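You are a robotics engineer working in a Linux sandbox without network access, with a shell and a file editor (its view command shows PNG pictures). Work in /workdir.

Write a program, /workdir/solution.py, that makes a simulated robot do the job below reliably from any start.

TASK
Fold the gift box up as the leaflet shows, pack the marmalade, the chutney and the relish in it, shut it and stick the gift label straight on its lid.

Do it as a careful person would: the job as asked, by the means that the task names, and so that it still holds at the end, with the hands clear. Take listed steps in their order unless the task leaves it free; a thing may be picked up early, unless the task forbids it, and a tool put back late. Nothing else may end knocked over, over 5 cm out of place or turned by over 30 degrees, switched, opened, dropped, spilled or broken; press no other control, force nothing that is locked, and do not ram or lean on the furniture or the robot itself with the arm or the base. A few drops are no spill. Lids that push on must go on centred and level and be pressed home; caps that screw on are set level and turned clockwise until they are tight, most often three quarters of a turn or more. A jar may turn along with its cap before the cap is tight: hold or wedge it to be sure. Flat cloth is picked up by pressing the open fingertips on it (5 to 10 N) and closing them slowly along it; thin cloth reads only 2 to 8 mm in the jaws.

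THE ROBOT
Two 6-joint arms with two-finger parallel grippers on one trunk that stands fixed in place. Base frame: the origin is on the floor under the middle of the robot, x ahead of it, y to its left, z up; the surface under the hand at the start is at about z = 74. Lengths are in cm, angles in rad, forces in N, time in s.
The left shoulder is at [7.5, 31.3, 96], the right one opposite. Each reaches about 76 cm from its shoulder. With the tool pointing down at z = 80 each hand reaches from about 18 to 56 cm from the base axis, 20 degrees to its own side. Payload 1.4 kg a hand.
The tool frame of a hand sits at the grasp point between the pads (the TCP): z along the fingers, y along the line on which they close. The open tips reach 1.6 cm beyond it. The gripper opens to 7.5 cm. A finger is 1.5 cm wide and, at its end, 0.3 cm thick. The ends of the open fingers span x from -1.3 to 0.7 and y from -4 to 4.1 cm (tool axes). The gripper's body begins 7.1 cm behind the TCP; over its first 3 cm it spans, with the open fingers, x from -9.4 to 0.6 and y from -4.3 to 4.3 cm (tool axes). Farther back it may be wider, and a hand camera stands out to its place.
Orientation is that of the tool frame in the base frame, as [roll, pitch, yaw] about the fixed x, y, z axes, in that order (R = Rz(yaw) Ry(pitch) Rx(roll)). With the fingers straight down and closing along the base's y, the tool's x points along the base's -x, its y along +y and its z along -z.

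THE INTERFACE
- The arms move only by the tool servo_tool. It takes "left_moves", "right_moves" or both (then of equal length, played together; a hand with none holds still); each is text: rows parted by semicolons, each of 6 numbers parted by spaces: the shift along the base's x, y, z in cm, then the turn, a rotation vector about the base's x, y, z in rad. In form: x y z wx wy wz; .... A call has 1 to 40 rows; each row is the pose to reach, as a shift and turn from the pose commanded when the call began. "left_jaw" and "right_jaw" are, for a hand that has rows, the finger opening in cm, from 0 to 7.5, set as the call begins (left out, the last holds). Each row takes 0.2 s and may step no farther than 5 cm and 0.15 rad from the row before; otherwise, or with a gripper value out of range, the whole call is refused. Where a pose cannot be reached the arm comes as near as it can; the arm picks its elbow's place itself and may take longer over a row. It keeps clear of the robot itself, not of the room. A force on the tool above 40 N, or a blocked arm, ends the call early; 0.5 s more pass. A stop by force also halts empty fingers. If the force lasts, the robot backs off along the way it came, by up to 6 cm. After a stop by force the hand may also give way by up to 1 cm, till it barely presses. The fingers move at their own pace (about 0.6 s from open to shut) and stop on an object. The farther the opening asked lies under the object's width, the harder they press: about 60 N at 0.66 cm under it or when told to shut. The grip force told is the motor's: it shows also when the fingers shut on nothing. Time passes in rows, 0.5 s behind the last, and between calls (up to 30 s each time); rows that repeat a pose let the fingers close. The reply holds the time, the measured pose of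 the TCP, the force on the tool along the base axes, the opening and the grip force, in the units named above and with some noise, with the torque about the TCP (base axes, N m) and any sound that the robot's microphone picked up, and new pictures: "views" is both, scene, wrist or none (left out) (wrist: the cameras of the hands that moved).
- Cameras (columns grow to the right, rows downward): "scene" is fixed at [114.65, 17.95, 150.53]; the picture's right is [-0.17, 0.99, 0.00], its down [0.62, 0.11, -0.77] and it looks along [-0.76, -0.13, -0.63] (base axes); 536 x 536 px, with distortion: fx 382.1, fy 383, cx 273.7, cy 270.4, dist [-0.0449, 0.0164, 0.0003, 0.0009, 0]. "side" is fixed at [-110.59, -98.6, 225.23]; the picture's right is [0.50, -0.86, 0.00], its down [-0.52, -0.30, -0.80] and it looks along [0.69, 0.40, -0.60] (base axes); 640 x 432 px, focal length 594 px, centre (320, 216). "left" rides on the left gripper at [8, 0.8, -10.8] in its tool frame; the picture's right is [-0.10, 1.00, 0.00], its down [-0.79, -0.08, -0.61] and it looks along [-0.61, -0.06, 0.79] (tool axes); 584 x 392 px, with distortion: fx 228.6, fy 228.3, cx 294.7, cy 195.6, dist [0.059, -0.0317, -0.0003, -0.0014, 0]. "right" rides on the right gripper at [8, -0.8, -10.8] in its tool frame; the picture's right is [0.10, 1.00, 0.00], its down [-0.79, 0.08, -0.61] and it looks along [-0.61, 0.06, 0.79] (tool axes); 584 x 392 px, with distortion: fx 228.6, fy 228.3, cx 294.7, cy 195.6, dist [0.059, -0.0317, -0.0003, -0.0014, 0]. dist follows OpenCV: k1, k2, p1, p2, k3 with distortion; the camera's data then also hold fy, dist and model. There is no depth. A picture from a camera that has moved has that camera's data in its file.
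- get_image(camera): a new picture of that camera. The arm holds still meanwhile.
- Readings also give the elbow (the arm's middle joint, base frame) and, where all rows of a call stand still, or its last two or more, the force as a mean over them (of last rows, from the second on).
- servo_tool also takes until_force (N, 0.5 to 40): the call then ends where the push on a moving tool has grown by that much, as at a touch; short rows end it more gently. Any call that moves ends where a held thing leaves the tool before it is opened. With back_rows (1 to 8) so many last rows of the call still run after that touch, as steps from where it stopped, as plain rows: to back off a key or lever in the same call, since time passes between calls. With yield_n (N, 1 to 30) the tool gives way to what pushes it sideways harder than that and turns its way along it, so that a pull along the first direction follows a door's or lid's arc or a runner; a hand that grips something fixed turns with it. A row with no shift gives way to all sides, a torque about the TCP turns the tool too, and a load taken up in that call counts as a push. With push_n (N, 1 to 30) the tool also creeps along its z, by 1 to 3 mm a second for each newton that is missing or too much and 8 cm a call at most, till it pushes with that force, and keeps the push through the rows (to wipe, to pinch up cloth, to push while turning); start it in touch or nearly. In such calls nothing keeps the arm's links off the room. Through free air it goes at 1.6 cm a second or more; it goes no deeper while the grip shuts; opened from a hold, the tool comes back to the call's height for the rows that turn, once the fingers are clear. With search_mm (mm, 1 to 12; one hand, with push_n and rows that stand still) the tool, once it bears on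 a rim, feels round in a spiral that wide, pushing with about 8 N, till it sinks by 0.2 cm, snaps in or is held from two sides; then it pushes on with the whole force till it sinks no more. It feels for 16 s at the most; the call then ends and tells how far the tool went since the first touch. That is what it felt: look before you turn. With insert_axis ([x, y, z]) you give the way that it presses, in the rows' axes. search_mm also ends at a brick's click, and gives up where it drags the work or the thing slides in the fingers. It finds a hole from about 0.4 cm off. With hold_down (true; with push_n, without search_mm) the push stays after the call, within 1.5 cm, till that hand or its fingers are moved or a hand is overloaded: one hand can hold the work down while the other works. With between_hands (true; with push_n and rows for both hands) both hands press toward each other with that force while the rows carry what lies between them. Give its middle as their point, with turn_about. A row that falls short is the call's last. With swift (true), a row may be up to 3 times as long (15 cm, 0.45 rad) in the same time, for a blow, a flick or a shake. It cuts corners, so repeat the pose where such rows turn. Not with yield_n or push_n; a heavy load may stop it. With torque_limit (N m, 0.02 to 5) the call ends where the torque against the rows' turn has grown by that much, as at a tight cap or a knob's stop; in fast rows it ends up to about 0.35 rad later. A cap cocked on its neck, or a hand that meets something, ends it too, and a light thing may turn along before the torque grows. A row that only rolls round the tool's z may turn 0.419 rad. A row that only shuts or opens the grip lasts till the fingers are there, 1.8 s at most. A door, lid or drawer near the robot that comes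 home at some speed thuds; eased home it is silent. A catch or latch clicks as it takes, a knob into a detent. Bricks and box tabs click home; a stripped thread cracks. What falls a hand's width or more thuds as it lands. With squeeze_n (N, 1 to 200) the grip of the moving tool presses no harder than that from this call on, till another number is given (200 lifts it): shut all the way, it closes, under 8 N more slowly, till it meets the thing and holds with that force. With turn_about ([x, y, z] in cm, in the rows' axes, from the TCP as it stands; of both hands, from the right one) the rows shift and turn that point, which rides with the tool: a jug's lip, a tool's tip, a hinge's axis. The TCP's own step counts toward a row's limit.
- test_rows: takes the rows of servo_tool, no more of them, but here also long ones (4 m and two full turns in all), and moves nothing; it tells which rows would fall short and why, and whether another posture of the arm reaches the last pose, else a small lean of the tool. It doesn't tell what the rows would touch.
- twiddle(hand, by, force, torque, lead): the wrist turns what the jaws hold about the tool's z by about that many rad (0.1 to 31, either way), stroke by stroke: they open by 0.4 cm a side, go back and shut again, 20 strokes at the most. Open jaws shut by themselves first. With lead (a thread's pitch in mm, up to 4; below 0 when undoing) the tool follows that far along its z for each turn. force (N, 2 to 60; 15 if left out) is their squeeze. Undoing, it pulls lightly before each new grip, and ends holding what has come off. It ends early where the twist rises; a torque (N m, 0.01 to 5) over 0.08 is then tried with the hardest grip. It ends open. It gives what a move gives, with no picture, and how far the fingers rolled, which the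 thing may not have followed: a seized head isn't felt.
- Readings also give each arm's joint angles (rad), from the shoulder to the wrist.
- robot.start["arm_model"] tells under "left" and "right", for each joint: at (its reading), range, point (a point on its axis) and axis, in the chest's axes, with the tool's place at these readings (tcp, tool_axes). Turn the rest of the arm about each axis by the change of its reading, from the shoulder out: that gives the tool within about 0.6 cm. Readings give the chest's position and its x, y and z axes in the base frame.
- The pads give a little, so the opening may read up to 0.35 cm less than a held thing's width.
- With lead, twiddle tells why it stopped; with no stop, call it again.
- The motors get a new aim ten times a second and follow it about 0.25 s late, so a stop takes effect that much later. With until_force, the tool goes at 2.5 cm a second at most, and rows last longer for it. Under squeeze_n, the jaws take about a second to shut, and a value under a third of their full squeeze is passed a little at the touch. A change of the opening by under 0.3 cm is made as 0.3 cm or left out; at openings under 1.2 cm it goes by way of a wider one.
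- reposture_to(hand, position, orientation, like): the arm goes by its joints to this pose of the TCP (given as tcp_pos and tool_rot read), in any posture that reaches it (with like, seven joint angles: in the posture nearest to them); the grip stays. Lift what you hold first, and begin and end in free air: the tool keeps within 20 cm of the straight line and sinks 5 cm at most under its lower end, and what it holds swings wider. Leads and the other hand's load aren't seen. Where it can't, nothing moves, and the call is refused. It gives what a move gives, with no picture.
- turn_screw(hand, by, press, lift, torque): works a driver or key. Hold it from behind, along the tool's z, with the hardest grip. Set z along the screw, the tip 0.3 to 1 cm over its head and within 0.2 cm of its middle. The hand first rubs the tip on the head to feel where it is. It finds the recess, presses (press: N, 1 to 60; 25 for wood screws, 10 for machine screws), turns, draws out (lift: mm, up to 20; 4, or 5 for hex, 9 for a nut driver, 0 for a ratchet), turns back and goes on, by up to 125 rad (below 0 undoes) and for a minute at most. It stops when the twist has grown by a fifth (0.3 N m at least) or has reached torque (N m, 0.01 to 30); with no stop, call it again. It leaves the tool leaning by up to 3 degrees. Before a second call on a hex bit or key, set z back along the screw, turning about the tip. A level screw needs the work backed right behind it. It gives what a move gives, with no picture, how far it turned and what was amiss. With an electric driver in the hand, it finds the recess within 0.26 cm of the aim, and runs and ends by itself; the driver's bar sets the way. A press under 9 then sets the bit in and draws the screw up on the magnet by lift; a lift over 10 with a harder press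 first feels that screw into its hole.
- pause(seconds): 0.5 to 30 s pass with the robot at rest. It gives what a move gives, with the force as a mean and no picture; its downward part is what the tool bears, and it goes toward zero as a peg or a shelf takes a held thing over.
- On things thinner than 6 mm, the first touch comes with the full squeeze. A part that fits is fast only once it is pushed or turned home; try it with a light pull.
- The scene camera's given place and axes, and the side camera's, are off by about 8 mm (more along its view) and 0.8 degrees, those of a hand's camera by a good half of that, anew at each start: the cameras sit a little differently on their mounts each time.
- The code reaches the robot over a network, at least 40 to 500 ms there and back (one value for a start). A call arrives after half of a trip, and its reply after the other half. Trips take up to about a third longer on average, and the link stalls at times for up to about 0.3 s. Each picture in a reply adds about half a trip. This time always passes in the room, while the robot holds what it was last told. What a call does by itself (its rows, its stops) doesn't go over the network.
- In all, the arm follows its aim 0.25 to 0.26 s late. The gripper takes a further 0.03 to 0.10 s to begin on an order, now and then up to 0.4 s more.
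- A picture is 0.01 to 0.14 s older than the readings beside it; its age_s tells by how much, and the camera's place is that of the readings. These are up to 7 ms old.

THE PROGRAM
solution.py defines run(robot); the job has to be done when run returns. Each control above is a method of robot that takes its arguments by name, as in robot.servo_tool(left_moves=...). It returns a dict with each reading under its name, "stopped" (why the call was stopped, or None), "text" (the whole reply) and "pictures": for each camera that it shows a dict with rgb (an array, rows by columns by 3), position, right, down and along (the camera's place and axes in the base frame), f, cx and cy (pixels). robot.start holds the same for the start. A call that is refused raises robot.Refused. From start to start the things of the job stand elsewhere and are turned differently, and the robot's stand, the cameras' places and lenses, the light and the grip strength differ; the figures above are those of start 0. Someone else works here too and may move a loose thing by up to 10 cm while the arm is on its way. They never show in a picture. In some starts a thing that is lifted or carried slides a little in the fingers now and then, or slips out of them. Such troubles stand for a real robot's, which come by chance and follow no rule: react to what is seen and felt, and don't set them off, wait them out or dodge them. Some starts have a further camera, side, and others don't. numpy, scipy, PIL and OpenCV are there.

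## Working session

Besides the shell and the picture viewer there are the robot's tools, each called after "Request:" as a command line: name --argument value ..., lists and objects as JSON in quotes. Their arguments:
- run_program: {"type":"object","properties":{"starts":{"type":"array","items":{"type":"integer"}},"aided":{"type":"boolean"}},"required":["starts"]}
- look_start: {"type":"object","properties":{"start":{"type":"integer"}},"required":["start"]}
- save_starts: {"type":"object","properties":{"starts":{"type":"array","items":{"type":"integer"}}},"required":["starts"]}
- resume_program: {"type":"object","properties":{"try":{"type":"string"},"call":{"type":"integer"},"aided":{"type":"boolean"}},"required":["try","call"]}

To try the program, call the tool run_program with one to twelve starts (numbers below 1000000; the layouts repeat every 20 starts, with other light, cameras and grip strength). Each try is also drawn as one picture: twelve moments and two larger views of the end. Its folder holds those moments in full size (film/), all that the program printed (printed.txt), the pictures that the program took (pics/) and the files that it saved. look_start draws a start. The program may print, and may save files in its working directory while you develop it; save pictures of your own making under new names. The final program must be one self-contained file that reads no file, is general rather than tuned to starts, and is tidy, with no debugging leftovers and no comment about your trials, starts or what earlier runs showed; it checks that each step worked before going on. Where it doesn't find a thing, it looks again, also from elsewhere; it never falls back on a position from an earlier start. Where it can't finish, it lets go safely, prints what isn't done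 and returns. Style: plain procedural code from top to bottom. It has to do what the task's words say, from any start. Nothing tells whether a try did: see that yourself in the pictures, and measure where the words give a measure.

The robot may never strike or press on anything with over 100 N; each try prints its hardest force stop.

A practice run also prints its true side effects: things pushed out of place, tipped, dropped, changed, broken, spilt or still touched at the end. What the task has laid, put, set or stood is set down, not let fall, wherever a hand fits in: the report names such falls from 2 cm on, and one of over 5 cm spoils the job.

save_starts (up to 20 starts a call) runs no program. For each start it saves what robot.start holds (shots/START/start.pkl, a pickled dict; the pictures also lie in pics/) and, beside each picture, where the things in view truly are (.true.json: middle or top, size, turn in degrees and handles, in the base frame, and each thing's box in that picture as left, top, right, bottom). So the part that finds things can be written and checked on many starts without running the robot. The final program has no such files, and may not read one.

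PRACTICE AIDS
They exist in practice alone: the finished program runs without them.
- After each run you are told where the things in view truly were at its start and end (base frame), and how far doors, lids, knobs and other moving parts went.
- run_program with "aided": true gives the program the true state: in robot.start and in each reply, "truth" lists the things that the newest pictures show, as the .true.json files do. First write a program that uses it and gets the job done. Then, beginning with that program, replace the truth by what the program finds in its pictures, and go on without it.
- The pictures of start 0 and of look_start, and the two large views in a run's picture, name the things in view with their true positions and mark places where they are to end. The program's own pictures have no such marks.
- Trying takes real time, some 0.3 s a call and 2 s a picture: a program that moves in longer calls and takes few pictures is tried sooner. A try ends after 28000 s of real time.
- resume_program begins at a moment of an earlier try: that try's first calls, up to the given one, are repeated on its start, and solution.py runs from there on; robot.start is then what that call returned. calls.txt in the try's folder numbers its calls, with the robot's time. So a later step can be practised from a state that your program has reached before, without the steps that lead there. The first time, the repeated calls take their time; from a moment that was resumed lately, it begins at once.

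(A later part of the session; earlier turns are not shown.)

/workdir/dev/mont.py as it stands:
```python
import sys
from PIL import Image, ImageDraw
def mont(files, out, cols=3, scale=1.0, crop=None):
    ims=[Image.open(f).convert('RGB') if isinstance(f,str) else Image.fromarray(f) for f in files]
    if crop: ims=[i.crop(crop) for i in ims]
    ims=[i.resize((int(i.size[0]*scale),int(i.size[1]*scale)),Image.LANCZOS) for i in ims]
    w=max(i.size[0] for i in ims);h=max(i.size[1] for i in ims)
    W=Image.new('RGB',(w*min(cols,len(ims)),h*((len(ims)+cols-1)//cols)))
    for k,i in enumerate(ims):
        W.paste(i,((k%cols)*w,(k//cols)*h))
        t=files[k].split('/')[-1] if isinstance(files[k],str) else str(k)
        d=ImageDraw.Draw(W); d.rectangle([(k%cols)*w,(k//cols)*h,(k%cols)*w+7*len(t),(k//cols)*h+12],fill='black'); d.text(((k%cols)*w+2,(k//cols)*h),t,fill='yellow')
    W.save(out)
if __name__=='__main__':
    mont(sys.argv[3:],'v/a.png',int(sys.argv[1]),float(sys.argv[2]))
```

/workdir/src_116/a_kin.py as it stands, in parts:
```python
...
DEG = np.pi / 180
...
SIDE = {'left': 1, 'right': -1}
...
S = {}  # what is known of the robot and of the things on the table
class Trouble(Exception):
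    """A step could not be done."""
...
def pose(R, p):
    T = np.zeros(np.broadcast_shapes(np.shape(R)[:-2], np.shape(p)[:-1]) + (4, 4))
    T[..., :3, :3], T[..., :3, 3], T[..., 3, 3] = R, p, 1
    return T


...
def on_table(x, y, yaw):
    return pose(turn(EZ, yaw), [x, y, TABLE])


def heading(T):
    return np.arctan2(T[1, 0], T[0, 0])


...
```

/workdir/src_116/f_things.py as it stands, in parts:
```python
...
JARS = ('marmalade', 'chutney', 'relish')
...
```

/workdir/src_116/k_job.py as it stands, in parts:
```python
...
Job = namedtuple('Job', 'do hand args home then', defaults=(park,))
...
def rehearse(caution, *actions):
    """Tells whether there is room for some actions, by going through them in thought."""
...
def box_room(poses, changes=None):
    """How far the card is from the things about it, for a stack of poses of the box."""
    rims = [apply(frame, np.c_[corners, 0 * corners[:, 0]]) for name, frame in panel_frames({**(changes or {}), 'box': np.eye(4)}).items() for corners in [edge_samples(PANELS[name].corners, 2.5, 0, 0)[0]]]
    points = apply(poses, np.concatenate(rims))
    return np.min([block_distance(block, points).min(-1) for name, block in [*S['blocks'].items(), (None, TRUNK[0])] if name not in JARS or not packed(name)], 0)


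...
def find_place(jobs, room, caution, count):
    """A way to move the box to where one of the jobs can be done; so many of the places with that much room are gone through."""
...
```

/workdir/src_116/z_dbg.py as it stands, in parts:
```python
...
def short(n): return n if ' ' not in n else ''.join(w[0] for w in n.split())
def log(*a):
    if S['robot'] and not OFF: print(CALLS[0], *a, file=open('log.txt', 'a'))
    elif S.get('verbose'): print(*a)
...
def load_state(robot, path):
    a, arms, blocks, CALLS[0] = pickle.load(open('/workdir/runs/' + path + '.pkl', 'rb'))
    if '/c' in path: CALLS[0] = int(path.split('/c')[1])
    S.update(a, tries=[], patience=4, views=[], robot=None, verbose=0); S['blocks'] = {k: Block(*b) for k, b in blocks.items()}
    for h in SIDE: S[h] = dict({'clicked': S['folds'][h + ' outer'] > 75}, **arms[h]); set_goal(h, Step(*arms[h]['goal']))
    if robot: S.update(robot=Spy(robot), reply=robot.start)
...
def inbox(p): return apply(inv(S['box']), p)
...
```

```bash
cd /workdir && cat src/i_shut.py
```

```text
# ---------------------------------------------------------------- shutting the lid

ON_LID = ('lid', 'tuck', 'left wing', 'right wing')
BEHIND = [(6.7, y) for y in (0, 2, 4, 6)]


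def side_grip(hand, stance, depth, jaw, folds):
    """The step in which the fingers reach over the crease of the lid's wing."""
    place, lean, flip = stance
    frame = crease(hand + ' wing', folds)
    return Step(placed(across(frame, -90, lean, flip), apply(frame, [-depth, place, 0]), TIP), jaw, ZERO, TIP, folds, ON_LID)


def side_stances(hand):
    return [(-SIDE[hand] * place, SIDE[hand] * lean, flip) for place in (6.2, 7.2) for lean in range(-56, 57, 8) for flip in (1, -1)]


def take_lid(hand):
    """Reaches past a flat wing, sets the lid upright and grips it; gives the step to let go."""
    def plan(stance, depth):
        return [side_grip(hand, stance, reach, 5.5, {'lid': angle}) for reach, angle in [(-7, S['folds']['lid']), (depth, S['folds']['lid']), (depth, 0), (-7, 0)]]
    choices = [(stance, depth) for stance in side_stances(hand) for depth in (1.3, 1.8, 2.4) if abs(stance[1]) < 25 * depth]
    steps = best_plans(hand, [plan(*choice) for choice in choices], [0.008 * abs(stance[1]) - 0.2 * depth for stance, depth in choices], 'take the lid')[0][0]
    approach({hand: steps})
    move({hand: steps[1:3]})
    set_jaw(hand, 0, 1, squeeze_n=40); probe(hand, 'lid')
    S['folds']['lid'] = 0
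    check(opening(hand) > 0.08, 'the lid is not in the hand')
    return steps[3]


def against_grip(hand, steps, **options):
    """Takes a hand through steps while the other one, if it grips the lid, takes up its push."""
    grip = S[other(hand)]['goal']
    move({hand: steps, other(hand): [grip._replace(force=-step.force * busy(other(hand)), point=apply(inv(grip.pose) @ step.pose, step.point)) for step in steps]}, **options)


def clamp_wing(hand):
    """One finger takes a wing round its crease till it and the lid lie between the fingers, which press them together; gives the step to let go."""
    name, jaw, radius = hand + ' wing', 6.5, 4
    frame, rest = crease(name), S['folds'][name]

    def plan(place, lean, flip):
        nail = NAIL + flip * (jaw / 2 + 0.15) * EY

        def step(angle, gap=0, out=0):
            force = frame[:3, :3] @ folded(angle) @ EZ * resistance(name, angle) / radius
            return Step(placed(across(frame, -90, lean, flip), apply(frame, folded(angle) @ [radius + out, place, -0.4 - gap]), nail), jaw, force, nail, {name: angle}, () if gap else ON_LID)
        return ([step(rest, 2.5, 3 * (rest < 60)), step(rest, 2)] + [step(angle) for angle in np.linspace(rest, 128, 8)]
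                + [side_grip(hand, (place, lean, flip), depth, wide, {name: 175}) for depth, wide in [(2.5, jaw), (-3, 4.5)]])
    choices = side_stances(hand)
    steps = best_plans(hand, [plan(*stance) for stance in choices], [0.004 * abs(stance[1]) for stance in choices], 'fold its wing')[0][0]
    approach({hand: steps})
    against_grip(hand, steps[1:-1], pace=0.5)
    set_jaw(hand, 0, 1, squeeze_n=25); probe(hand, 'clamp')
    check(opening(hand) > 0.4, 'the wing is not folded onto the lid')
    S['folds'][name] = 175
    return steps[-1]


def leave_lid(hand, step):
    set_jaw(hand, step.jaw, 1, squeeze_n=200)
    move({hand: [step]}, rest=0)
    S['folds'][hand + ' wing'] = min(S['folds'][hand + ' wing'], 102)


def crease_flaps(hand):
    """Creases the wings so sharply that they go into the box by themselves, and the flap so that it will still press on the front wall. One hand always holds the lid."""
    helper, flat = other(hand), S['folds'][hand + ' wing'] < 15
    away = (take_lid if flat else clamp_wing)(hand)
    if flat or S['folds'][helper + ' wing'] < 90:
        helper_away = clamp_wing(helper)
        if flat:
            leave_lid(hand, away)
            away = clamp_wing(hand)
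        leave_lid(helper, helper_away)
    if S['folds']['tuck'] < 48:
        push_held(helper, 'tuck', 120, [(27.3, place * SIDE[helper]) for place in (-1, 2, 5)], against_grip)
    leave_lid(hand, away)


def shut_lid(hand):
    """One fingertip bends the flap in while the other bears on the lid; so they lead the flap in behind the front wall, and the second one presses the lid home. The other hand stands behind the box."""
    lid, tuck, radius = S['folds']['lid'], S['folds']['tuck'], 3.6

    def plan(place, lean, flip, reach, early):
        span = -reach * EX - folded(115) @ [radius, 0, -CARD / 2] - CARD / 2 * EZ
        jaw, slant = np.linalg.norm(span), 140 + np.arctan2(span[2], span[0]) / DEG

        def on_flap(angle, bend, tilt, extra=0, gap=0):
            frame, point = crease('tuck', {'lid': angle}), pad_end(lean, flip, -jaw / 2)
            push = (resistance('tuck', bend) / radius + extra) * folded(bend) @ EZ
            push[2] = resistance('lid', angle) / 11
            tip = apply(frame, folded(bend) @ [radius, place, -CARD / 2 - gap])
            return Step(placed(across(frame, tilt - 90 - angle, lean, flip), tip, point), jaw, frame[:3, :3] @ push, point, {'lid': angle, 'tuck': bend}, () if gap else ON_LID)

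        def on_lid(angle, wide, tilt, down, gap=0):
            frame, point = crease('tuck', {'lid': angle}), pad_end(lean, flip, wide / 2)
            tip = apply(frame, [-reach, place, -CARD / 2 - gap])
            return Step(placed(across(frame, tilt - 90 - angle, lean, flip), tip, point), wide, -down * EZ, point, {'lid': angle, 'tuck': 100}, ON_LID + ('front',))
        ready = max(lid, 48)
        return ([on_flap(lid, tuck, slant - early, gap=2.5)] + [on_flap(*part) for part in np.linspace([lid, tuck, slant - early], [max(lid, 42), max(tuck, 85), slant], 5)]
                + [on_flap(angle, bend, slant + (angle - 50) / 2, extra) for angle, bend, extra in [(ready, 115, 0), (ready, 115, 2.5), (max(lid, 57), 115, 2.5), (65, 114, 2), (71, 107, 0)]]
                + [on_lid(73, jaw + 1.3, slant + 5, 2), on_lid(76, 7.2, 12, 3), on_lid(91, 7.2, 8, 4), on_lid(91, 7.2, 8, 8), on_lid(91, 7.2, 8, 0, 3)])
    choices = [(*stance, reach, early) for stance in stances((-2, 0, 2), 39) for reach in (3, 4.4) for early in (0, 20)]
    steps = best_plans(hand, [plan(*choice) for choice in choices], [0.01 * abs(choice[1] + 26 * SIDE[hand]) for choice in choices], 'shut the lid')[0][0]
    approach({hand: steps})
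    move({hand: steps[1:6]}, pace=0.7, rest=0); show(hand)
    S['folds'].update(steps[5].folds)
    hold_for(hand, [(steps[5:], 0)], BEHIND, 0, 4.3)
    move({hand: steps[6:8]}, pace=0.5); show(hand)
    move({hand: steps[8:11]}, pace=0.5, rest=0); show(hand)
    play(hand, steps[11:-1], pace=0.5); show(hand)
    move({hand: steps[-1:]}, rest=0)
    S['folds'].update(lid=91, tuck=90)


def press_lid(hand):
    start, forth, _ = push_plan(hand, 'lid', 91, lambda _: ((21.5, 0), {}))
    approach({hand: [start] + forth})
    move({hand: forth + [forth[-1]._replace(force=-8 * EZ)]}, pace=0.5); show(hand)
    S['folds'].update(lid=91, tuck=90)
```

```bash
cd /workdir && export OMP_NUM_THREADS=1; ls runs/116_start83 | grep '^c[0-9]' | tr '\n' ' '; cat > dev/t13.py <<'EOF'
import sys; sys.path.insert(0, '/workdir')
exec(open('dev/o.py').read())
load_state(None, '116_start83/c637'); S['verbose'] = 1
print({short(k): round(v) for k, v in S['folds'].items()}, [inbox(S['blocks'][j].pose[:3, 3]) for j in JARS])
for h in SIDE:
    print(h, rehearse(0, partial(carry_box, h, on_table(40, 0, 0))), S.get('why'))
    print(h, rehearse(0, partial(shut_lid, h)), S.get('why'))
    print(h, rehearse(0, partial(note_box, on_table(40, 0, 0)), survey, partial(shut_lid, h)), S.get('why'))
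print(rehearse(0, partial(slide_box, on_table(40, 0, 0))), S.get('why'))
EOF
python3 dev/t13.py
```

```text
c119.pkl c133.pkl c151.pkl c169.pkl c195.pkl c213.pkl c231.pkl c238.pkl c245.pkl c252.pkl c259.pkl c273.pkl c292.pkl c310.pkl c324.pkl c347.pkl c405.pkl c422.pkl c445.pkl c484.pkl c49.pkl c506.pkl c527.pkl c548.pkl c570.pkl c593.pkl c637.pkl c644.pkl c651.pkl c658.pkl c67.pkl c85.pkl {'base': 0, 'front': 90, 'back': 90, 'lid': -8, 'tuck': 40, 'lfe': 90, 'lbe': 90, 'lw': 104, 'lo': 90, 'lt': 90, 'li': 90, 'rfe': 90, 'rbe': 90, 'rw': 104, 'ro': 90, 'rt': 90, 'ri': 90} [array([ 1.58, -4.95,  4.48]), array([-0.5 , -0.04,  4.48]), array([1.57, 4.81, 4.48])]
  take the box l -0.63 (-2.0 9.5 3.4 z+6-0-7 x-7-0-6) (-3.5 14.9 3.4 z+6+0-7 x-7-0-6) (-3.5 14.9 3.4 z+6+0-7 x-7-0-6)
    step 4 (-5.0 20.4 3.4 z+6+1-7 x-7-1-6) front#35 -0.63
    step 4 (-3.0 20.6 3.4 z+6+1-7 x-7-1-6) left wing#40 -1.49
left False the left hand has no room to take the box
  shut the lid l -9.00 (7.3 -2.5 21.1 z+1-4-8 x-0-8+4) (-2.7 -2.5 10.2 z+4-4-7 x-2-8+3) (-6.0 -2.5 6.4 z+1-4-8 x-1-8+4)
    step 0 (9.1 1.5 23.1 z+3-6-6 x+2+7-5) limit[ 0.8  1.1  0.2  1.   1.2 -1. ]#0 -1.08
    step 0 (9.1 -0.5 23.1 z+3-6-6 x+2+7-5) limit[ 0.8  1.2  0.2  1.   1.2 -1. ]#0 -3.08
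left False the left hand has no room to shut the lid
  shut the lid l -0.16 (7.7 1.5 21.2 z+1-4-8 x+1+8-4) (-2.0 1.5 9.8 z+2-4-8 x+1+8-4) (-4.6 1.5 6.4 z+1-4-8 x+1+8-4)
  tight: step 10 of 16 front#23 -0.16
  hold r 0.03 (6.7 -3.8 4.4 z-0+6-7 x-9-2-1) (-1.5 1.5 11.2 z+1-4-8 x+1+8-4)
left True the left hand has no room to shut the lid
  take the box r -0.63 (-2.0 -9.5 3.4 z+6-0-7 x-7+0-6) (-2.4 -4.1 3.4 z+6+0-7 x-7-0-6) (-2.4 -4.1 3.4 z+6+0-7 x-7-0-6)
    step 3 (-2.4 -4.1 3.4 z+6+0-7 x-7-0-6) front#13 -0.63
    step 4 (-0.9 1.7 3.4 z+6+1-7 x-7-1-6) right wing#18 -1.45
right False the right hand has no room to take the box
  shut the lid r -0.16 (7.7 2.5 21.2 z+1+4-8 x+1-8-4) (-2.0 2.5 9.8 z+2+4-8 x+1-8-4) (-4.6 2.5 6.4 z+1+4-8 x+1-8-4)
  tight: step 10 of 16 front#1 -0.16
right False the left hand has no room to hold the box
  shut the lid r -0.16 (7.7 2.5 21.2 z+1+4-8 x+1-8-4) (-2.0 2.5 9.8 z+2+4-8 x+1-8-4) (-4.6 2.5 6.4 z+1+4-8 x+1-8-4)
  tight: step 10 of 16 front#1 -0.16
  hold l 0.18 (6.6 5.9 4.4 z-2-5-7 x-3+7-4) (-1.5 2.5 11.2 z+1+4-8 x+1-8-4)
right True the left hand has no room to hold the box
False the left hand has no room to hold the box
```

```bash
cd /workdir && export OMP_NUM_THREADS=1; grep -c 'no free way' runs/11[2-6]_start*/log.txt | grep -v ':0'; cat > dev/t14.py <<'EOF'
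import sys; sys.path.insert(0, '/workdir')
exec(open('dev/o.py').read())
def blocks(): print({k: (b.pose[:2, 3].round(), round(heading(b.pose) / DEG)) for k, b in S['blocks'].items()})
load_state(None, '116_start58/c580'); S['verbose'] = 1; blocks()
print(rehearse(0, partial(close_side, 'right')), S.get('why'))
print(rehearse(0, partial(note_box, on_table(36, -3, 0)), survey, partial(close_side, 'right')), S.get('why'))
load_state(None, '116_start64/c538'); S['verbose'] = 1; blocks()
for h in SIDE:
    print(rehearse(0, partial(raise_side, h), survey, partial(close_side, h)), S.get('why'))
print(rehearse(0, partial(note_box, on_table(44, -18, -16 * DEG)), survey, partial(raise_side, 'left'), survey, partial(close_side, 'left')), S.get('why'))
EOF
python3 dev/t14.py | sed -E 's/(\([-0-9. ]+z[-+0-9]+ x[-+0-9]+\)) \(.*/\1/'
```

```text
runs/113_start29/log.txt:4
runs/114_start49/log.txt:4
runs/116_start56/log.txt:4
runs/116_start83/log.txt:4
{'leaflet': (array([ 71., -28.]), -15), 'tray': (array([58.,  7.]), 0), 'feeder': (array([ 27., -61.]), -6), 'marmalade': (array([65.,  7.]), 0), 'chutney': (array([57.,  7.]), 0), 'relish': (array([49.,  6.]), 0)}
  hold the walls up l -9.00 (4.4 7.9 7.0 z-0-6-7 x+0-7+6)
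    step 7 (0.2 7.2 5.4 z-0-6-7 x+0-7+6) limit[ 0.3  0.5  2.3 -0.   0.9  2.1]#0 -1.04
    step 7 (0.2 7.2 5.2 z-0-5-7 x+0-7+5) limit[0.4 0.5 2.3 0.1 1.  2.1]#0 -1.18
False the left hand has no room to hold the walls up
  hold the walls up l -0.26 (4.4 7.9 7.0 z+0-6-7 x+0-7+6)
  tight: step 7 of 10 left wing#53 -0.26
  take the front wall r 0.47 (-7.1 -3.0 3.1 z+4+3-7 x+2-8-3)
  push 0 r 0.55 (5.2 6.2 16.0 z+6+7-1 x+3-3-8)
  roll its side over r 0.19 (0.0 -13.8 6.3 z+3+6-6 x-9+2-2)
True the left hand has no room to hold the walls up
{'leaflet': (array([ 61., -21.]), -1), 'tray': (array([36., 26.]), 81), 'feeder': (array([ 26., -49.]), 0), 'marmalade': (array([36., 34.]), 0), 'chutney': (array([35., 26.]), 0), 'relish': (array([34., 19.]), 0)}
  raise its side l 0.74 (-4.6 21.8 2.8 z+7-2-6 x-2-9-0)
  hold r 0.54 (3.5 -4.4 0.4 z+0+4-8 x+5-7-3)
  hold the walls up r 0.57 (4.7 -7.2 7.0 z+1+6-7 x+1+7+6)
  take the front wall l -1.19 (-7.3 3.0 3.0 z+4-5-7 x+2+8-4)
    step 4 (-5.5 4.5 8.4 z-0-3-8 x-0+8-3) limit[ 0.8  1.2  0.5  1.3  1.2 -1. ]#0 -0.39
    step 3 (-5.6 4.5 3.4 z-0-3-8 x+0-8+3) left front ear#33 -0.82
False the left hand has no room to take the front wall
  raise its side r -9.00 (-4.8 -22.8 2.4 z+6-1-7 x+1+9-0)
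    step 2 (-2.2 -22.8 2.6 z+7-1-6 x+1+9-0) feeder#44 -1.71
    step 2 (-2.2 -22.8 2.4 z+6-1-7 x+1+9-0) feeder#44 -2.12
False the right hand has no room to raise its side
  raise its side l 0.74 (-4.6 21.8 2.8 z+7-2-6 x-2-9-0)
  hold r 0.54 (3.5 -4.4 0.4 z+1+4-8 x+5-7-3)
  hold the walls up r 0.57 (4.7 -7.2 7.0 z+1+6-7 x+1+7+6)
  take the front wall l 0.41 (-7.3 4.5 3.0 z+4-3-7 x+2+8-3)
  push 0 l -36.00 (4.1 -6.0 15.6 z-0-1-9 x-9-2+0)
  push 0 l 0.83 (4.4 -3.2 15.9 z+7-6-1 x+4+5-6)
  roll its side over l -0.01 (0.0 13.8 6.3 z+6-5-5 x-7-4-4)
  tight: step 0 of 15 left inner#35 -0.01
True the right hand has no room to raise its side
```

```bash
cd /workdir && export OMP_NUM_THREADS=1; cat > dev/t15.py <<'EOF'
import sys; sys.path.insert(0, '/workdir')
exec(open('dev/o.py').read())
load_state(None, '116_start58/c580')
code = {'hold the walls up': 'h', 'take the front wall': 'f', 'fold the lid': 'l', 'roll its side over': 'r'}
for yaw in map(int, sys.argv[1:]):
    rows = []
    for y in (-21, -18, -15, -12, -9, -6, -4.5, -3, -1.5, 0, 3, 6):
        o = ''
        for x in (33, 34, 35, 36, 37, 38, 40, 42, 44):
            T = on_table(x, y, yaw * DEG)
            o += '.' if box_room(T[None])[0] < 0.3 else 'O' if rehearse(0, partial(note_box, T), survey, partial(close_side, 'right')) else code.get(S['why'].split('room to ')[-1], '?')
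        rows.append(o)
    print('%3d' % yaw, *rows, flush=True)
EOF
(python3 dev/t15.py 8 0 -8 -16 & python3 dev/t15.py 4 -4 -12 -24; wait) | sort -n
cat > dev/t16.py <<'EOF'
import re, glob, numpy as np
for f in sorted(glob.glob('runs/11[346]_start*/log.txt')):
    L = open(f).read().split('\n'); last = None; tgt = None
    for l in L:
        if m := re.search(r'## \d+s move \[(.*?)\]', l): tgt = np.array(m[1].split(), float); kind = 'carry'
        elif 'slide at' in l: kind = 'slide'
        elif m := re.search(r'> q\S+ (\S+) (\S+) (\S+) \((\S+) (\S+) (\S+)\)', l):
            v = np.array(m.groups(), float)
            if tgt is not None and last is not None: print(kind, *(tgt - last), *v[3:], tgt[2])
            last = v[:3]; tgt = None
EOF
python3 dev/t16.py > /tmp/sl.txt; python3 - <<'EOF'
import numpy as np
for kind in ('slide', 'carry'):
    D = np.array([l.split()[1:] for l in open('/tmp/sl.txt') if l.startswith(kind)], float)
    a = np.radians(D[:, 6]); E = np.c_[np.cos(a) * D[:, 3] - np.sin(a) * D[:, 4], np.sin(a) * D[:, 3] + np.cos(a) * D[:, 4], D[:, 5]]
    big = np.abs(D[:, :3]) @ [1, 1, .2] > 2
    print(kind, big.sum(), 'rms', E[big].std(0).round(2), 'mean', E[big].mean(0).round(2))
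    A = np.c_[D[big, :3], np.ones(big.sum())]; c = np.linalg.lstsq(A, E[big], rcond=None)[0]; print(c.T.round(3), (E[big] - A @ c).std(0).round(2))
EOF
```

```text
-24 frrrrh... ......... ......... ......... ......... ......... ......... ......... ......... ......... hr....... hh.......
-16 hhhhhh... ......... ......... ......... ......... f........ f........ f........ f........ ffr...... hhh...... hhhh.....
-12 hhhhh.... hh....... hh....... hh....... ff....... ff....... ff....... ff....... ff....... ffr...... hhh...... hhhh.....
 -8 hhh...... hhh...... hhh...... hhh...... hhh...... ffr...... ffr...... ffr...... ffrr..... hfrr..... hhhh..... hhhhh....
 -4 hhhhh.... hhhhh.... hhhh..... hhhh..... hhhh..... hhhO..... ffOO..... ffOO..... ffrrO.... hfrrr.... hhhhh.... hhhhh....
  0 hhhhhh... hhhhhh... hhhhh.... hhhhh.... hhhhh.... hhhhh.... hhhhh.... hhhOO.... ffOOO.... hhrOO.... hhhhh.... hhhhh....
  4 hhhhhhh.. hhhhhhh.. hhhhhh... hhhhhh... hhhhhh... hhhhhh... hhhhhh... hhhhhh... hhhhhh... hhhrOO... hhhhh.... hhhhh....
  8 hhhhhhhh. hhhhhhhh. hhhhhhh.. hhhhhhh.. hhhhhh... hhhhhh... hhhhhh... hhhhhh... hhhhhh... hhhhhh... hhhhh.... hhhhh....
slide 125 rms [1.31 0.88 5.41] mean [ 0.32 -0.03  1.02]
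[[ 0.01  -0.034  0.016  0.339]
 [-0.016  0.039  0.004 -0.003]
 [ 0.061 -0.189 -0.086  0.825]] [1.25 0.85 4.9 ]
carry 25 rms [0.42 0.64 1.25] mean [ 0.03 -0.21  0.16]
[[-0.063 -0.005 -0.006  0.044]
 [-0.03  -0.071  0.02   0.172]
 [-0.198 -0.071 -0.007  0.506]] [0.36 0.29 0.84]
```

```bash
cd /workdir && export OMP_NUM_THREADS=1; ./lg 116 56 200 | awk '/c0.0 n14/{n++} n>=1' | grep -v ' at \[.*gap [01]\.' | head -72; cat > dev/t17.py <<'EOF'
import sys; sys.path.insert(0, '/workdir')
exec(open('dev/o.py').read())
load_state(None, '116_start58/c375')
def need(jobs, *a):
    if not find_place(jobs, *a): raise Trouble('x')
for h in SIDE:
    for a in [(1.5, 0.8, 20), (1.2, 0.1, 50)]:
        print(h, a, rehearse(0, partial(note_fold, h + ' outer', 78), partial(need, [Job(close_side, h, (), (39, -6, 4))], *a)), NOTES[-1:])
EOF
python3 dev/t17.py
```

```text
358 ## 853s move [38 -15 -8] c0.0 n14
362 glance 0.52 [0.32 -0.03] [0.07 0.18]
364 slide at [-11.16 8.19 0.58] lag [0.09 -0.84 -0.24] rot [-1. -0. 0.] F [6. 5. 12.] gap 5.02 1.5
372 ## > q0.67 37 -15 -7 (-0.6 0.1 1) lid=8(0) rw=-0(-5) tuck=-4(-0)
372 no room: the right hand has no room to raise its side
372 ## 895s move [50 -9 0] c0.1 n36
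376 glance 0.63 [0.15 0.06] [0.23 0.2 ]
379 slide at [8.66 23.14 0.77] lag [0.01 -0.09 -0.44] rot [-0. -0. -1.] F [-9. -2. 10.] gap 4.99 0.1
387 ## > q0.59 52 -8 2 (2.1 0.7 2) back=58(49) lid=4(8) ri=0(14) ro=5(-0) tuck=-0(-4)
387 no room: the left hand has no room to hold the walls up
387 no room: the left hand has no room to raise its side
387 ## 936s move [40 -15 0] c0.8 n1
391 glance 0.42 [-0.11 -0.11] [-0.27 0.02]
393 slide at [-16.7 8.54 0.59] lag [-1.03 -1.1 -0.26] rot [-2. 2. -1.] F [8. 8. 14.] gap 4.96 0.0
401 ## > q0.68 42 -14 -5 (2.3 0.7 -5) rfe=75(95) ri=12(0) ro=-0(5)
401 ## 993s raise_side l 
401 raise its side l -0.04 (-4.9 22.2 2.8 z+7-1-6 x-1-9-0)
401 hold r 0.64 (0.0 -4.5 0.3 z+1+1-9 x-8-3-1)
405 glance 0.60 [0.05 0.13] [0.14 -0.08]
411 at [-4.74 12.32 10.61] lag [0.19 0.15 0.27] rot [-0. -0. 0.] F [3. -4. -3.] gap 5.5 0.1
412 42 -14 -5 (-0.1 -0.1 0) li=20(11) lo=71(-0) tilt 0
424 ## > q0.64 42 -14 -5 (0.0 -0.0 0) li=19(11)
424 ## 1044s close_side l 
424 hold the walls up r 1.15 (4.7 -7.0 7.0 z+2+6-7 x+2+6+6)
424 take the front wall l 0.32 (-7.0 3.0 3.1 z+3-3-8 x+1+8-3)
428 glance 0.61 [-0.03 0.19]
436 push 0 l 0.01 (4.1 -6.2 15.8 z+5-7-1 x+1+3-9)
445 42 -15 -5 (-0.1 -0.3 -0) back=82(90) lid=-41(7) tilt 0
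451 ## > q0.58 42 -15 -6 (-0.0 -0.3 -1) back=82(90) rbe=96(90) rfe=89(74) TRUE rbe=89 rfe=70
451 roll its side over l -0.43 (-0.0 13.8 6.3 z+6-5-5 x-7-4-4)
451 ## 1103s TROUBLE the left hand has no room to roll its side over
461 ## > q0.61 42 -15 -5 (0.1 0.0 0) back=65(82) front=79(90) rbe=85(96) rfe=83(89)
461 ## 1117s close_side l 
461 hold the walls up r 1.21 (2.9 -7.6 6.8 z+0+6-7 x+0+7+6)
461 take the front wall l 0.52 (-6.3 3.0 3.4 z+2-3-8 x+1+8-3)
465 glance 0.61 [0.07 0. ]
479 ## > q0.59 42 -15 -6 (-0.4 -0.2 -0) front=86(90) rfe=89(83) TRUE rfe=80
479 roll its side over l -0.21 (0.0 13.8 6.3 z+6-5-5 x-7-4-4)
482 at [-0.29 10.11 4.39] lag [-1.21 0.11 -0.75] rot [1. 3. -1.] F [-1. 6. 5.] gap 4.42 1.3
483 42 -15 -6 (0.1 0.0 -0) lbe=97(89) li=103(22) lo=91(37) lt=27(0) rfe=81(89) tilt 0
531 42 -15 -7 (0.5 -0.3 -2) lfe=90(96) li=119(22) lo=90(37) lt=61(0) rbe=105(90) tilt 0
542 ## > q0.58 42 -15 -7 (0.5 -0.2 -2) back=66(92) front=78(86) lbe=80(89) lfe=90(96) li=67(90) lo=52(90) lt=39(90) rfe=95(89) TRUE lbe=87
542 no room: the left hand has no room to roll its side over
542 ## 1284s move [36 -6 -8] c0.8 n3
546 glance 0.45 [-0.1 -0.18] [-0.06 0.18]
556 ## > q0.65 37 -6 -9 (0.6 0.6 -1) back=60(66) front=66(78) lbe=85(80) lt=34(39)
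556 ## 1314s close_side l 
556 hold the walls up r 1.15 (3.5 -7.3 6.9 z+0+6-7 x+0+7+6)
556 take the front wall l 1.68 (-7.0 3.0 3.1 z+3-3-8 x+1+8-3)
560 glance 0.60 [-0.01 0.16]
574 ## > q0.60 37 -6 -10 (0.1 -0.2 -1) lbe=93(85) lfe=97(90) lid=-15(-19) rfe=87(93) TRUE rfe=98
574 roll its side over l 0.81 (-0.0 13.8 5.3 z+6-5-5 x-7-4-4)
576 at [-0.59 10.14 2.82] lag [0.59 0.08 0.82] rot [0. -2. 1.] F [-2. 4. 2.] gap 4.38 0.2
577 37 -6 -10 (-0.1 -0.1 0) lbe=89(93) lfe=90(97) li=99(70) lo=87(51) lt=44(34) rfe=98(87) tilt 0
609 !! heard: click, click
618 37 -6 -11 (0.2 -0.5 -1) lfe=90(97) li=86(70) lo=90(51) lt=94(34) rbe=96(88) rfe=106(87) tilt 0
629 ## > q0.65 36 -7 -0 (-0.9 -1.6 10) rbe=92(88) rfe=95(87) TRUE lfe=90
629 no room: the right hand has no room to raise its side
629 ## 1465s move [40 0 0] c0.8 n0
629 take the box l 1.78 (-0.0 9.5 3.4 z+4-0-8 x-8-0-4)
633 glance 0.58 [-0. -0.02]
646 ## > q0.63 39 -0 -1 (-0.7 -0.2 -1) 
646 ## 1493s raise_side r 
646 raise its side r 0.79 (-4.6 -21.8 2.4 z+6+2-7 x-2+9-0)
646 hold l 0.04 (3.6 0.9 0.4 z+3-5-7 x+3+7-4)
650 glance 0.61 [-0.08 -0.07] [-0.16 0.28]
652 !! stopped in row 13 (right hand): the force on the tool passed its limit at 4 [-0. 0.37 0. 2.9 -0.78 1.37 1.4 ]
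654 ## 1512s TROUBLE a move ended early: stopped in row 13 (right hand): the force on the tool passed its limit at 45 N (the readings are from after the stop); the commanded pose is now the measured o
662 ## > q0.56 39 -0 -1 (0.0 -0.0 0) 
662 ## 1523s raise_side r 
662 raise its side r 0.82 (-4.8 -21.9 2.6 z+6+2-7 x-2+9-0)
662 hold l 0.06 (3.6 0.9 0.4 z+3-5-7 x+3+7-4)
left (1.5, 0.8, 20) True ['move [ 36 -12 -16] c0.8 n4']
left (1.2, 0.1, 50) True ['move [36 -9 -8] c0.1 n2']
right (1.5, 0.8, 20) False ['move [36 -9 -8] c0.1 n2']
right (1.2, 0.1, 50) False ['move [36 -9 -8] c0.1 n2']
```

```bash
cd /workdir; wc -l src/*; cat mk; cat dev/f1.py; cat dev/o.py; cat src/k_job.py
```

```text
   150 src/a_kin.py
   259 src/b_box.py
   271 src/c_ctl.py
    59 src/d_cam.py
   202 src/e_see.py
   110 src/f_things.py
   263 src/f_track.py
   480 src/g_fold.py
    63 src/h_pack.py
   124 src/i_shut.py
   108 src/j_label.py
   198 src/k_job.py
   113 src/z_dbg.py
  2400 total
#!/bin/bash
# ./mk dev/fX.py : from-scratch build
cd /workdir; (cat src/[a-y]_*.py src/z_dbg.py dev/h.py $1; echo "def run(robot): scratch(robot, job)") > solution.py; python3 -c "import solution"
def job(robot): whole_run(robot)
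"""offline helpers for the new code base: exec(open('dev/o.py').read())"""
import sys, json, glob, pickle
sys.path.insert(0, '/workdir/dev')
from mont import mont
from PIL import Image
import solution as s
from solution import *
def start(i): return pickle.load(open(f'/workdir/shots/{i}/start.pkl', 'rb'))
def read_pose(r, h): return pose(Rotation.from_euler('xyz', r[h + '_tool_rot']).as_matrix(), r[h + '_tcp_pos'])
def file_view(f):
    p = json.load(open(f[:-3] + 'json')); p['rgb'] = np.array(Image.open(f).convert('RGB')); name = f[:-4].split('_')[-1]
    if name in SIDE:
        st = start(0); C = camera_pose(p); C[:3, :3] = rotvec(logrot(C[:3, :3]))
        S['reply'][name + '_joint angles'] = np.insert(ik(name, C @ inv(inv(read_pose(st, name)) @ camera_pose(st['pictures'][name])))[0], 2, 0)
    else: S.setdefault('cameras', {}).setdefault(name, camera_pose(p))
    return view_of(name, p)
def wire(im, v, pts, k=1, col=(0, 255, 0)):
    pts = np.r_[pts, pts[:1]]
    for a, b in zip(pts, pts[1:]):
        uv = project(v, np.linspace(a, b, 12)); uv = uv[uv[:, 0] > -900] * k - .5
        if len(uv) > 1: cv2.polylines(im, [np.round(uv * 16).astype(np.int32)], False, col, 1, cv2.LINE_AA, 4)
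def overlay(v, k=1, changes=None):
    im = cv2.resize(v.rgb, None, fx=k, fy=k, interpolation=cv2.INTER_CUBIC)
    for n, T in panel_frames(changes).items(): wire(im, v, apply(T, np.c_[PANELS[n].corners, [CARD] * len(PANELS[n].corners)]), k)
    return im
def records(run):
    f = open(f'/workdir/runs/{run}/views.pkl', 'rb'); out = []
    while True:
        try: r = pickle.load(f)
        except EOFError: return out
        v = r['view']; r['view'] = View(cv2.imdecode(v[0], 1), *v[1:5], cv2.imdecode(v[5], 0).astype(np.float32)); out.append(r)
class Still:
    Refused = KeyError
    def __init__(self, st): self.start = st
    def reposture_to(self, **kw): return self.start
def start_views(i):
    st = start(i); begin(Still(st)); return [view_of(*it) for it in st['pictures'].items()]
def calibrated(i):
    """run 098's views with the poses of the present calibration"""
    start_views(i); R = records(f'098_start{i}'); S['box'] = R[0]['box']; ss = {h: [] for h in SIDE}; last = {h: motor_angles(h) for h in SIDE}; out = []
    for r in R:
        h = r['view'].name
        if h in SIDE:
            q = r['q'][h]; S[h]['swung'] = np.sign(q[0] - last[h][0]); last[h] = q; r['t'] = q + unread(h, q); g = not r['tag'] and sight_blank(r['view'])
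            if g: ss[h].append((r['t'], *g))
    solve_arms(ss)
    for r in R:
        v = r['view']; h = v.name
        out.append((r['tag'], tuple(v._replace(pose=fk(h, r['t'] + S[h]['offset']) @ S[h]['mount'] if h in SIDE else S['box'] @ sight_blank(v)[0]))))
    return out
def surveys(run):
    """groups of records taken together"""
    out = []
    for r in records(run):
        if r['tag'] in ('<listcomp>', 'survey'):
            if out and out[-1][-1]['call'] == r['call'] - 1: out[-1].append(r)
            else: out.append([r])
    return out
def around(v, box, im=None, k=1, size=(440, 330), half=27):
    im = v.rgb if im is None else im; c = project(v, apply(box, [5, 0, 3])) * k; d = np.linalg.norm(v.pose[:3, 3] - box[:3, 3]); sc = size[0] / (2 * half * v.lens[0, 0] / d * k)
    if v.name in SIDE: return cv2.resize(im, size, interpolation=cv2.INTER_AREA)
    return cv2.warpAffine(im, np.array([[sc, 0, size[0] / 2 - sc * c[0]], [0, sc, size[1] / 2 - sc * c[1]]]), size, flags=cv2.INTER_CUBIC)
# ---------------------------------------------------------------- finding room for each job

# What a hand does, with which further arguments, and where the box (x, y, degrees) stands well for the left hand to do it, and what that hand had best be able to do there next.
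Job = namedtuple('Job', 'do hand args home then', defaults=(park,))
PLACES = np.mgrid[24:51:2, -24:25:3, -48:49:8].reshape(3, -1).T


def either(do, home, *args):
    return [Job(do, hand, args, home) for hand in SIDE]


def rehearse(caution, *actions):
    """Tells whether there is room for some actions, by going through them in thought."""
    real = dict(S)
    S.update(deepcopy({key: real[key] for key in ('left', 'right', 'folds', 'blocks', 'tries')}), robot=None, caution=caution)
    try:
        for action in actions:
            action()
        return True
    except Trouble as trouble:
        real['why'] = str(trouble)  # dbg
        return False
    finally:
        S.clear()
        S.update(real)


def recall(job, reach=1):
    """A job that has failed several times is not tried again with the same hand and the box in the same place."""
    places = [box for key, box in S['tries'] if key == job[:3]]
    S['retry'] = len(places)
    if sum(np.less(apart(box, S['box']), (3 * reach, 0.15 * reach)).all() for box in places) >= S['patience']:
        raise Trouble('a step fails again and again')


def actions(job, reach=1):
    return partial(recall, job, reach), partial(job.do, job.hand, *job.args), survey, partial(job.then, job.hand)


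def box_room(poses, changes=None):
    """How far the card is from the things about it, for a stack of poses of the box."""
    rims = [apply(frame, np.c_[corners, 0 * corners[:, 0]]) for name, frame in panel_frames({**(changes or {}), 'box': np.eye(4)}).items() for corners in [edge_samples(PANELS[name].corners, 2.5, 0, 0)[0]]]
    points = apply(poses, np.concatenate(rims))
    return np.min([block_distance(block, points).min(-1) for name, block in [*S['blocks'].items(), (None, TRUNK[0])] if name not in JARS or not packed(name)], 0)


def relocate(hand, target):
    if locked(hand) and S['folds']['lid'] < 20:
        carry_box(hand, target)
    else:
        slide_box(target)


def find_place(jobs, room, caution, count):
    """A way to move the box to where one of the jobs can be done; so many of the places with that much room are gone through."""
    here = np.array([*S['box'][:2, 3], heading(S['box']) / DEG])
    places, least = PLACES, min(room / 1.5, box_room(S['box'][None])[0] - 0.2)
    for part in (1, 0.5, 0.25, 0.75, 0.1):
        x, y, yaw = (here + part * (places - here)).T
        places = places[box_room(pose(turn(EZ, yaw * DEG), np.c_[x, y, 0 * x + TABLE])) > (room if part == 1 else least)]

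    def distance(place):
        return np.linalg.norm((places - place) * [1.2, 0.5, 0.25], axis=1)
    hands = sorted(SIDE, key=locked, reverse=True)[:max(1, sum(map(locked, SIDE)))]
    costs = np.array([distance(np.multiply(job.home, [1, SIDE[job.hand], SIDE[job.hand]])) + 0.4 * distance(here) for job in jobs])
    for n in range(min(count, costs.size)):
        row, column = np.unravel_index(costs.argmin(), costs.shape)
        job, target = jobs[row], on_table(*places[column] * [1, 1, DEG])
        costs[row] += 20 * np.exp(-distance(places[column]) / 2)
        if rehearse(caution, partial(note_box, target), survey, *actions(job, 1.6)):
            for hand in hands:
                if rehearse(0, partial(relocate, hand, target)):
                    note('move %s c%.1f n%d' % (places[column], caution, n))
                    return partial(relocate, hand, target)


def next_action(ranks):
    """One of the jobs, or else a move of the box to where one can be done; a later rank of jobs is a last resort."""
    for jobs in filter(None, ranks):
        for job in jobs:
            if rehearse(0, *actions(job)):
                note('%s %s %s' % (job.do.__name__, job.hand[0], short(job.args[0]) if job.args else ''))
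                recall(job)
                return job[:3], actions(job)[1]
        log('no room:', S['why'])
        if action := find_place(jobs, 1.5, 0.8, 20) or find_place(jobs, 1.2, 0.1, 50) or find_place(jobs, 0.5, 0, 100):
            return jobs[0][:2], action


def work(ranks):
    """Takes one step toward getting a job done, and looks at the outcome. If no step is to be found, it looks again and will try what has failed before."""
    if found := next_action(ranks):
        key, action = found
        S['tries'].append((key, S['box']))
        check(sum(key == tried for tried, _ in S['tries']) < 14, 'a step has failed again and again')
        try:
            action()
        except Trouble as trouble:
            note('TROUBLE %s' % trouble)
            for hand in SIDE:
                S[hand]['laden'] = False
    else:
        S['patience'] += 3
        if S['patience'] > 13 or not S['robot']:
            raise Trouble('there is no room on the table to go on')
    survey()


# ---------------------------------------------------------------- the job

def tried(do):
    return sum(key[0] == do and len(key) > 2 for key, _ in S['tries'])


def wall_jobs():
    folds, jobs = S['folds'], []
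    if folds['front'] < (16 if tried(sweep_over) else 9):
        jobs += either(pinch_up, (41, 2, 5), 'front', (-6, -3, 3, 6))
    elif S['most']['front'] < 62:
        jobs += either(sweep_over, (42, 0, -5), 'front', (-6, -3, 3, 6), 148)
    if folds['back'] < 15 and folds['tuck'] < (16 if tried(raise_back) else 10):
        jobs += either(pinch_up, (33, 0, 30), 'tuck', (-5.5, -3, 0, 3, 5.5))
    elif folds['back'] < 15:
        jobs += either(raise_back, (33, 0, 30))
    elif S['most']['back'] < 52:
        jobs += either(push_back_wall, (38, 0, 15)) + either(raise_back, (33, 0, 30))
    return jobs


def ear_jobs():
    """On walls that are held upright, an ear that stands out would keep its side from being raised."""
    ears = [(hand, hand + ear) for hand in SIDE if not locked(hand) and S['folds'][hand + ' outer'] <= 24 for ear in (' front ear', ' back ear')]
    return [Job(fold_ear, hand, (name,), (40, 0, 0)) for hand, name in ears if S['most'][name] < 72 or S['folds'][name] < 62 + 14 * locked(other(hand))]


def side_jobs():
    """A side is raised only if there is a place where it can be closed, for it is in the way of closing the other one."""
    sides = [hand for hand in SIDE if not locked(hand)]
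    closing = {hand: Job(close_side, hand, (), (39, -6, 4) if len(sides) == 2 else (42, -4, -3)) for hand in sides}
    raising = [Job(raise_side if roll(hand) < 42 else pull_side_up, hand, (), (41, -8, -3)) for hand in sides if S['folds'][hand + ' outer'] <= 24]
    yield [closing[hand] for hand in sides if S['folds'][hand + ' outer'] > 24]
    yield [job._replace(then=close_side) for job in raising]
    yield [job for job in raising if rehearse(0, partial(note_fold, job.hand + ' outer', 78), partial(work, [[closing[job.hand]]]))]


def fold_box():
    while jobs := [Job(pinch_up, hand, (hand + ' inner', (-1, 0, 1)), (34, 0, 0)) for hand in SIDE if roll(hand) < 9 and S['folds']['back'] + S['folds']['front'] < 20]:
        work([jobs])
    while not all(map(locked, SIDE)):
        if jobs := wall_jobs() or ear_jobs():
            work([jobs])
        else:
            work(side_jobs())


def pack_jars():
    """A jar that can't be gripped as the box asks for is first stood beside the box."""
    for name, spot in zip(JARS, [(1.7, -4.7), (-0.7, 0), (1.7, 4.7)]):
        while not packed(name):
            work([either(move_jar, (38, 3, 0), name, spot), [Job(move_jar, hand, (name, (-2, 17 * s)), (42, -6, 0)) for hand, s in SIDE.items()]])
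            if S['robot']:
                seen, fit = find_jar(S['views'][:2], name, S['blocks'][name].pose[:2, 3], 3); log('seat', name, fit, inbox(seen[:3, 3]), inbox(TRUTH[name]['centre']) if name in TRUTH else '')
                if fit > 0.5:
                    note_jar(name, seen[:2, 3])


def shut_box():
    while not shut():
        folds = S['folds']
        if folds['lid'] > 62 and folds['tuck'] > 85:
            work([either(press_lid, (38, 0, 0))])
        elif folds['tuck'] < max(48 - 6 * tried(crease_flaps), 30) or min(folds['left wing'], folds['right wing']) < 90:
            work([either(crease_flaps, (38, 0, 0))])
        else:
            work([either(shut_lid, (40, 0, 0))])


def label_box():
    while (label := label_on_lid()) is None:
        work([[job] for job in either(move_label, (42, 0, -18))][::1 if S['blocks']['feeder'].pose[1, 3] > 0 else -1])
    shut_box()
    check(abs(heading(label)) < 8 * DEG, 'the label lies askew')


def run(robot):
    stages = [(find_things, 'finding the things'), (fold_box, 'folding the box'), (pack_jars, 'packing the jars'), (shut_box, 'shutting the box'), (label_box, 'sticking the label on straight')]
    begin(robot)
    try:
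        while stages:
            stages[0][0]()
            del stages[0]
    except (Trouble, robot.Refused) as trouble:
        print('Not done: %s (%s).' % (', '.join(name for _, name in stages), trouble))
    for hand in SIDE:
        with suppress(Trouble, robot.Refused):
            park(hand)
```

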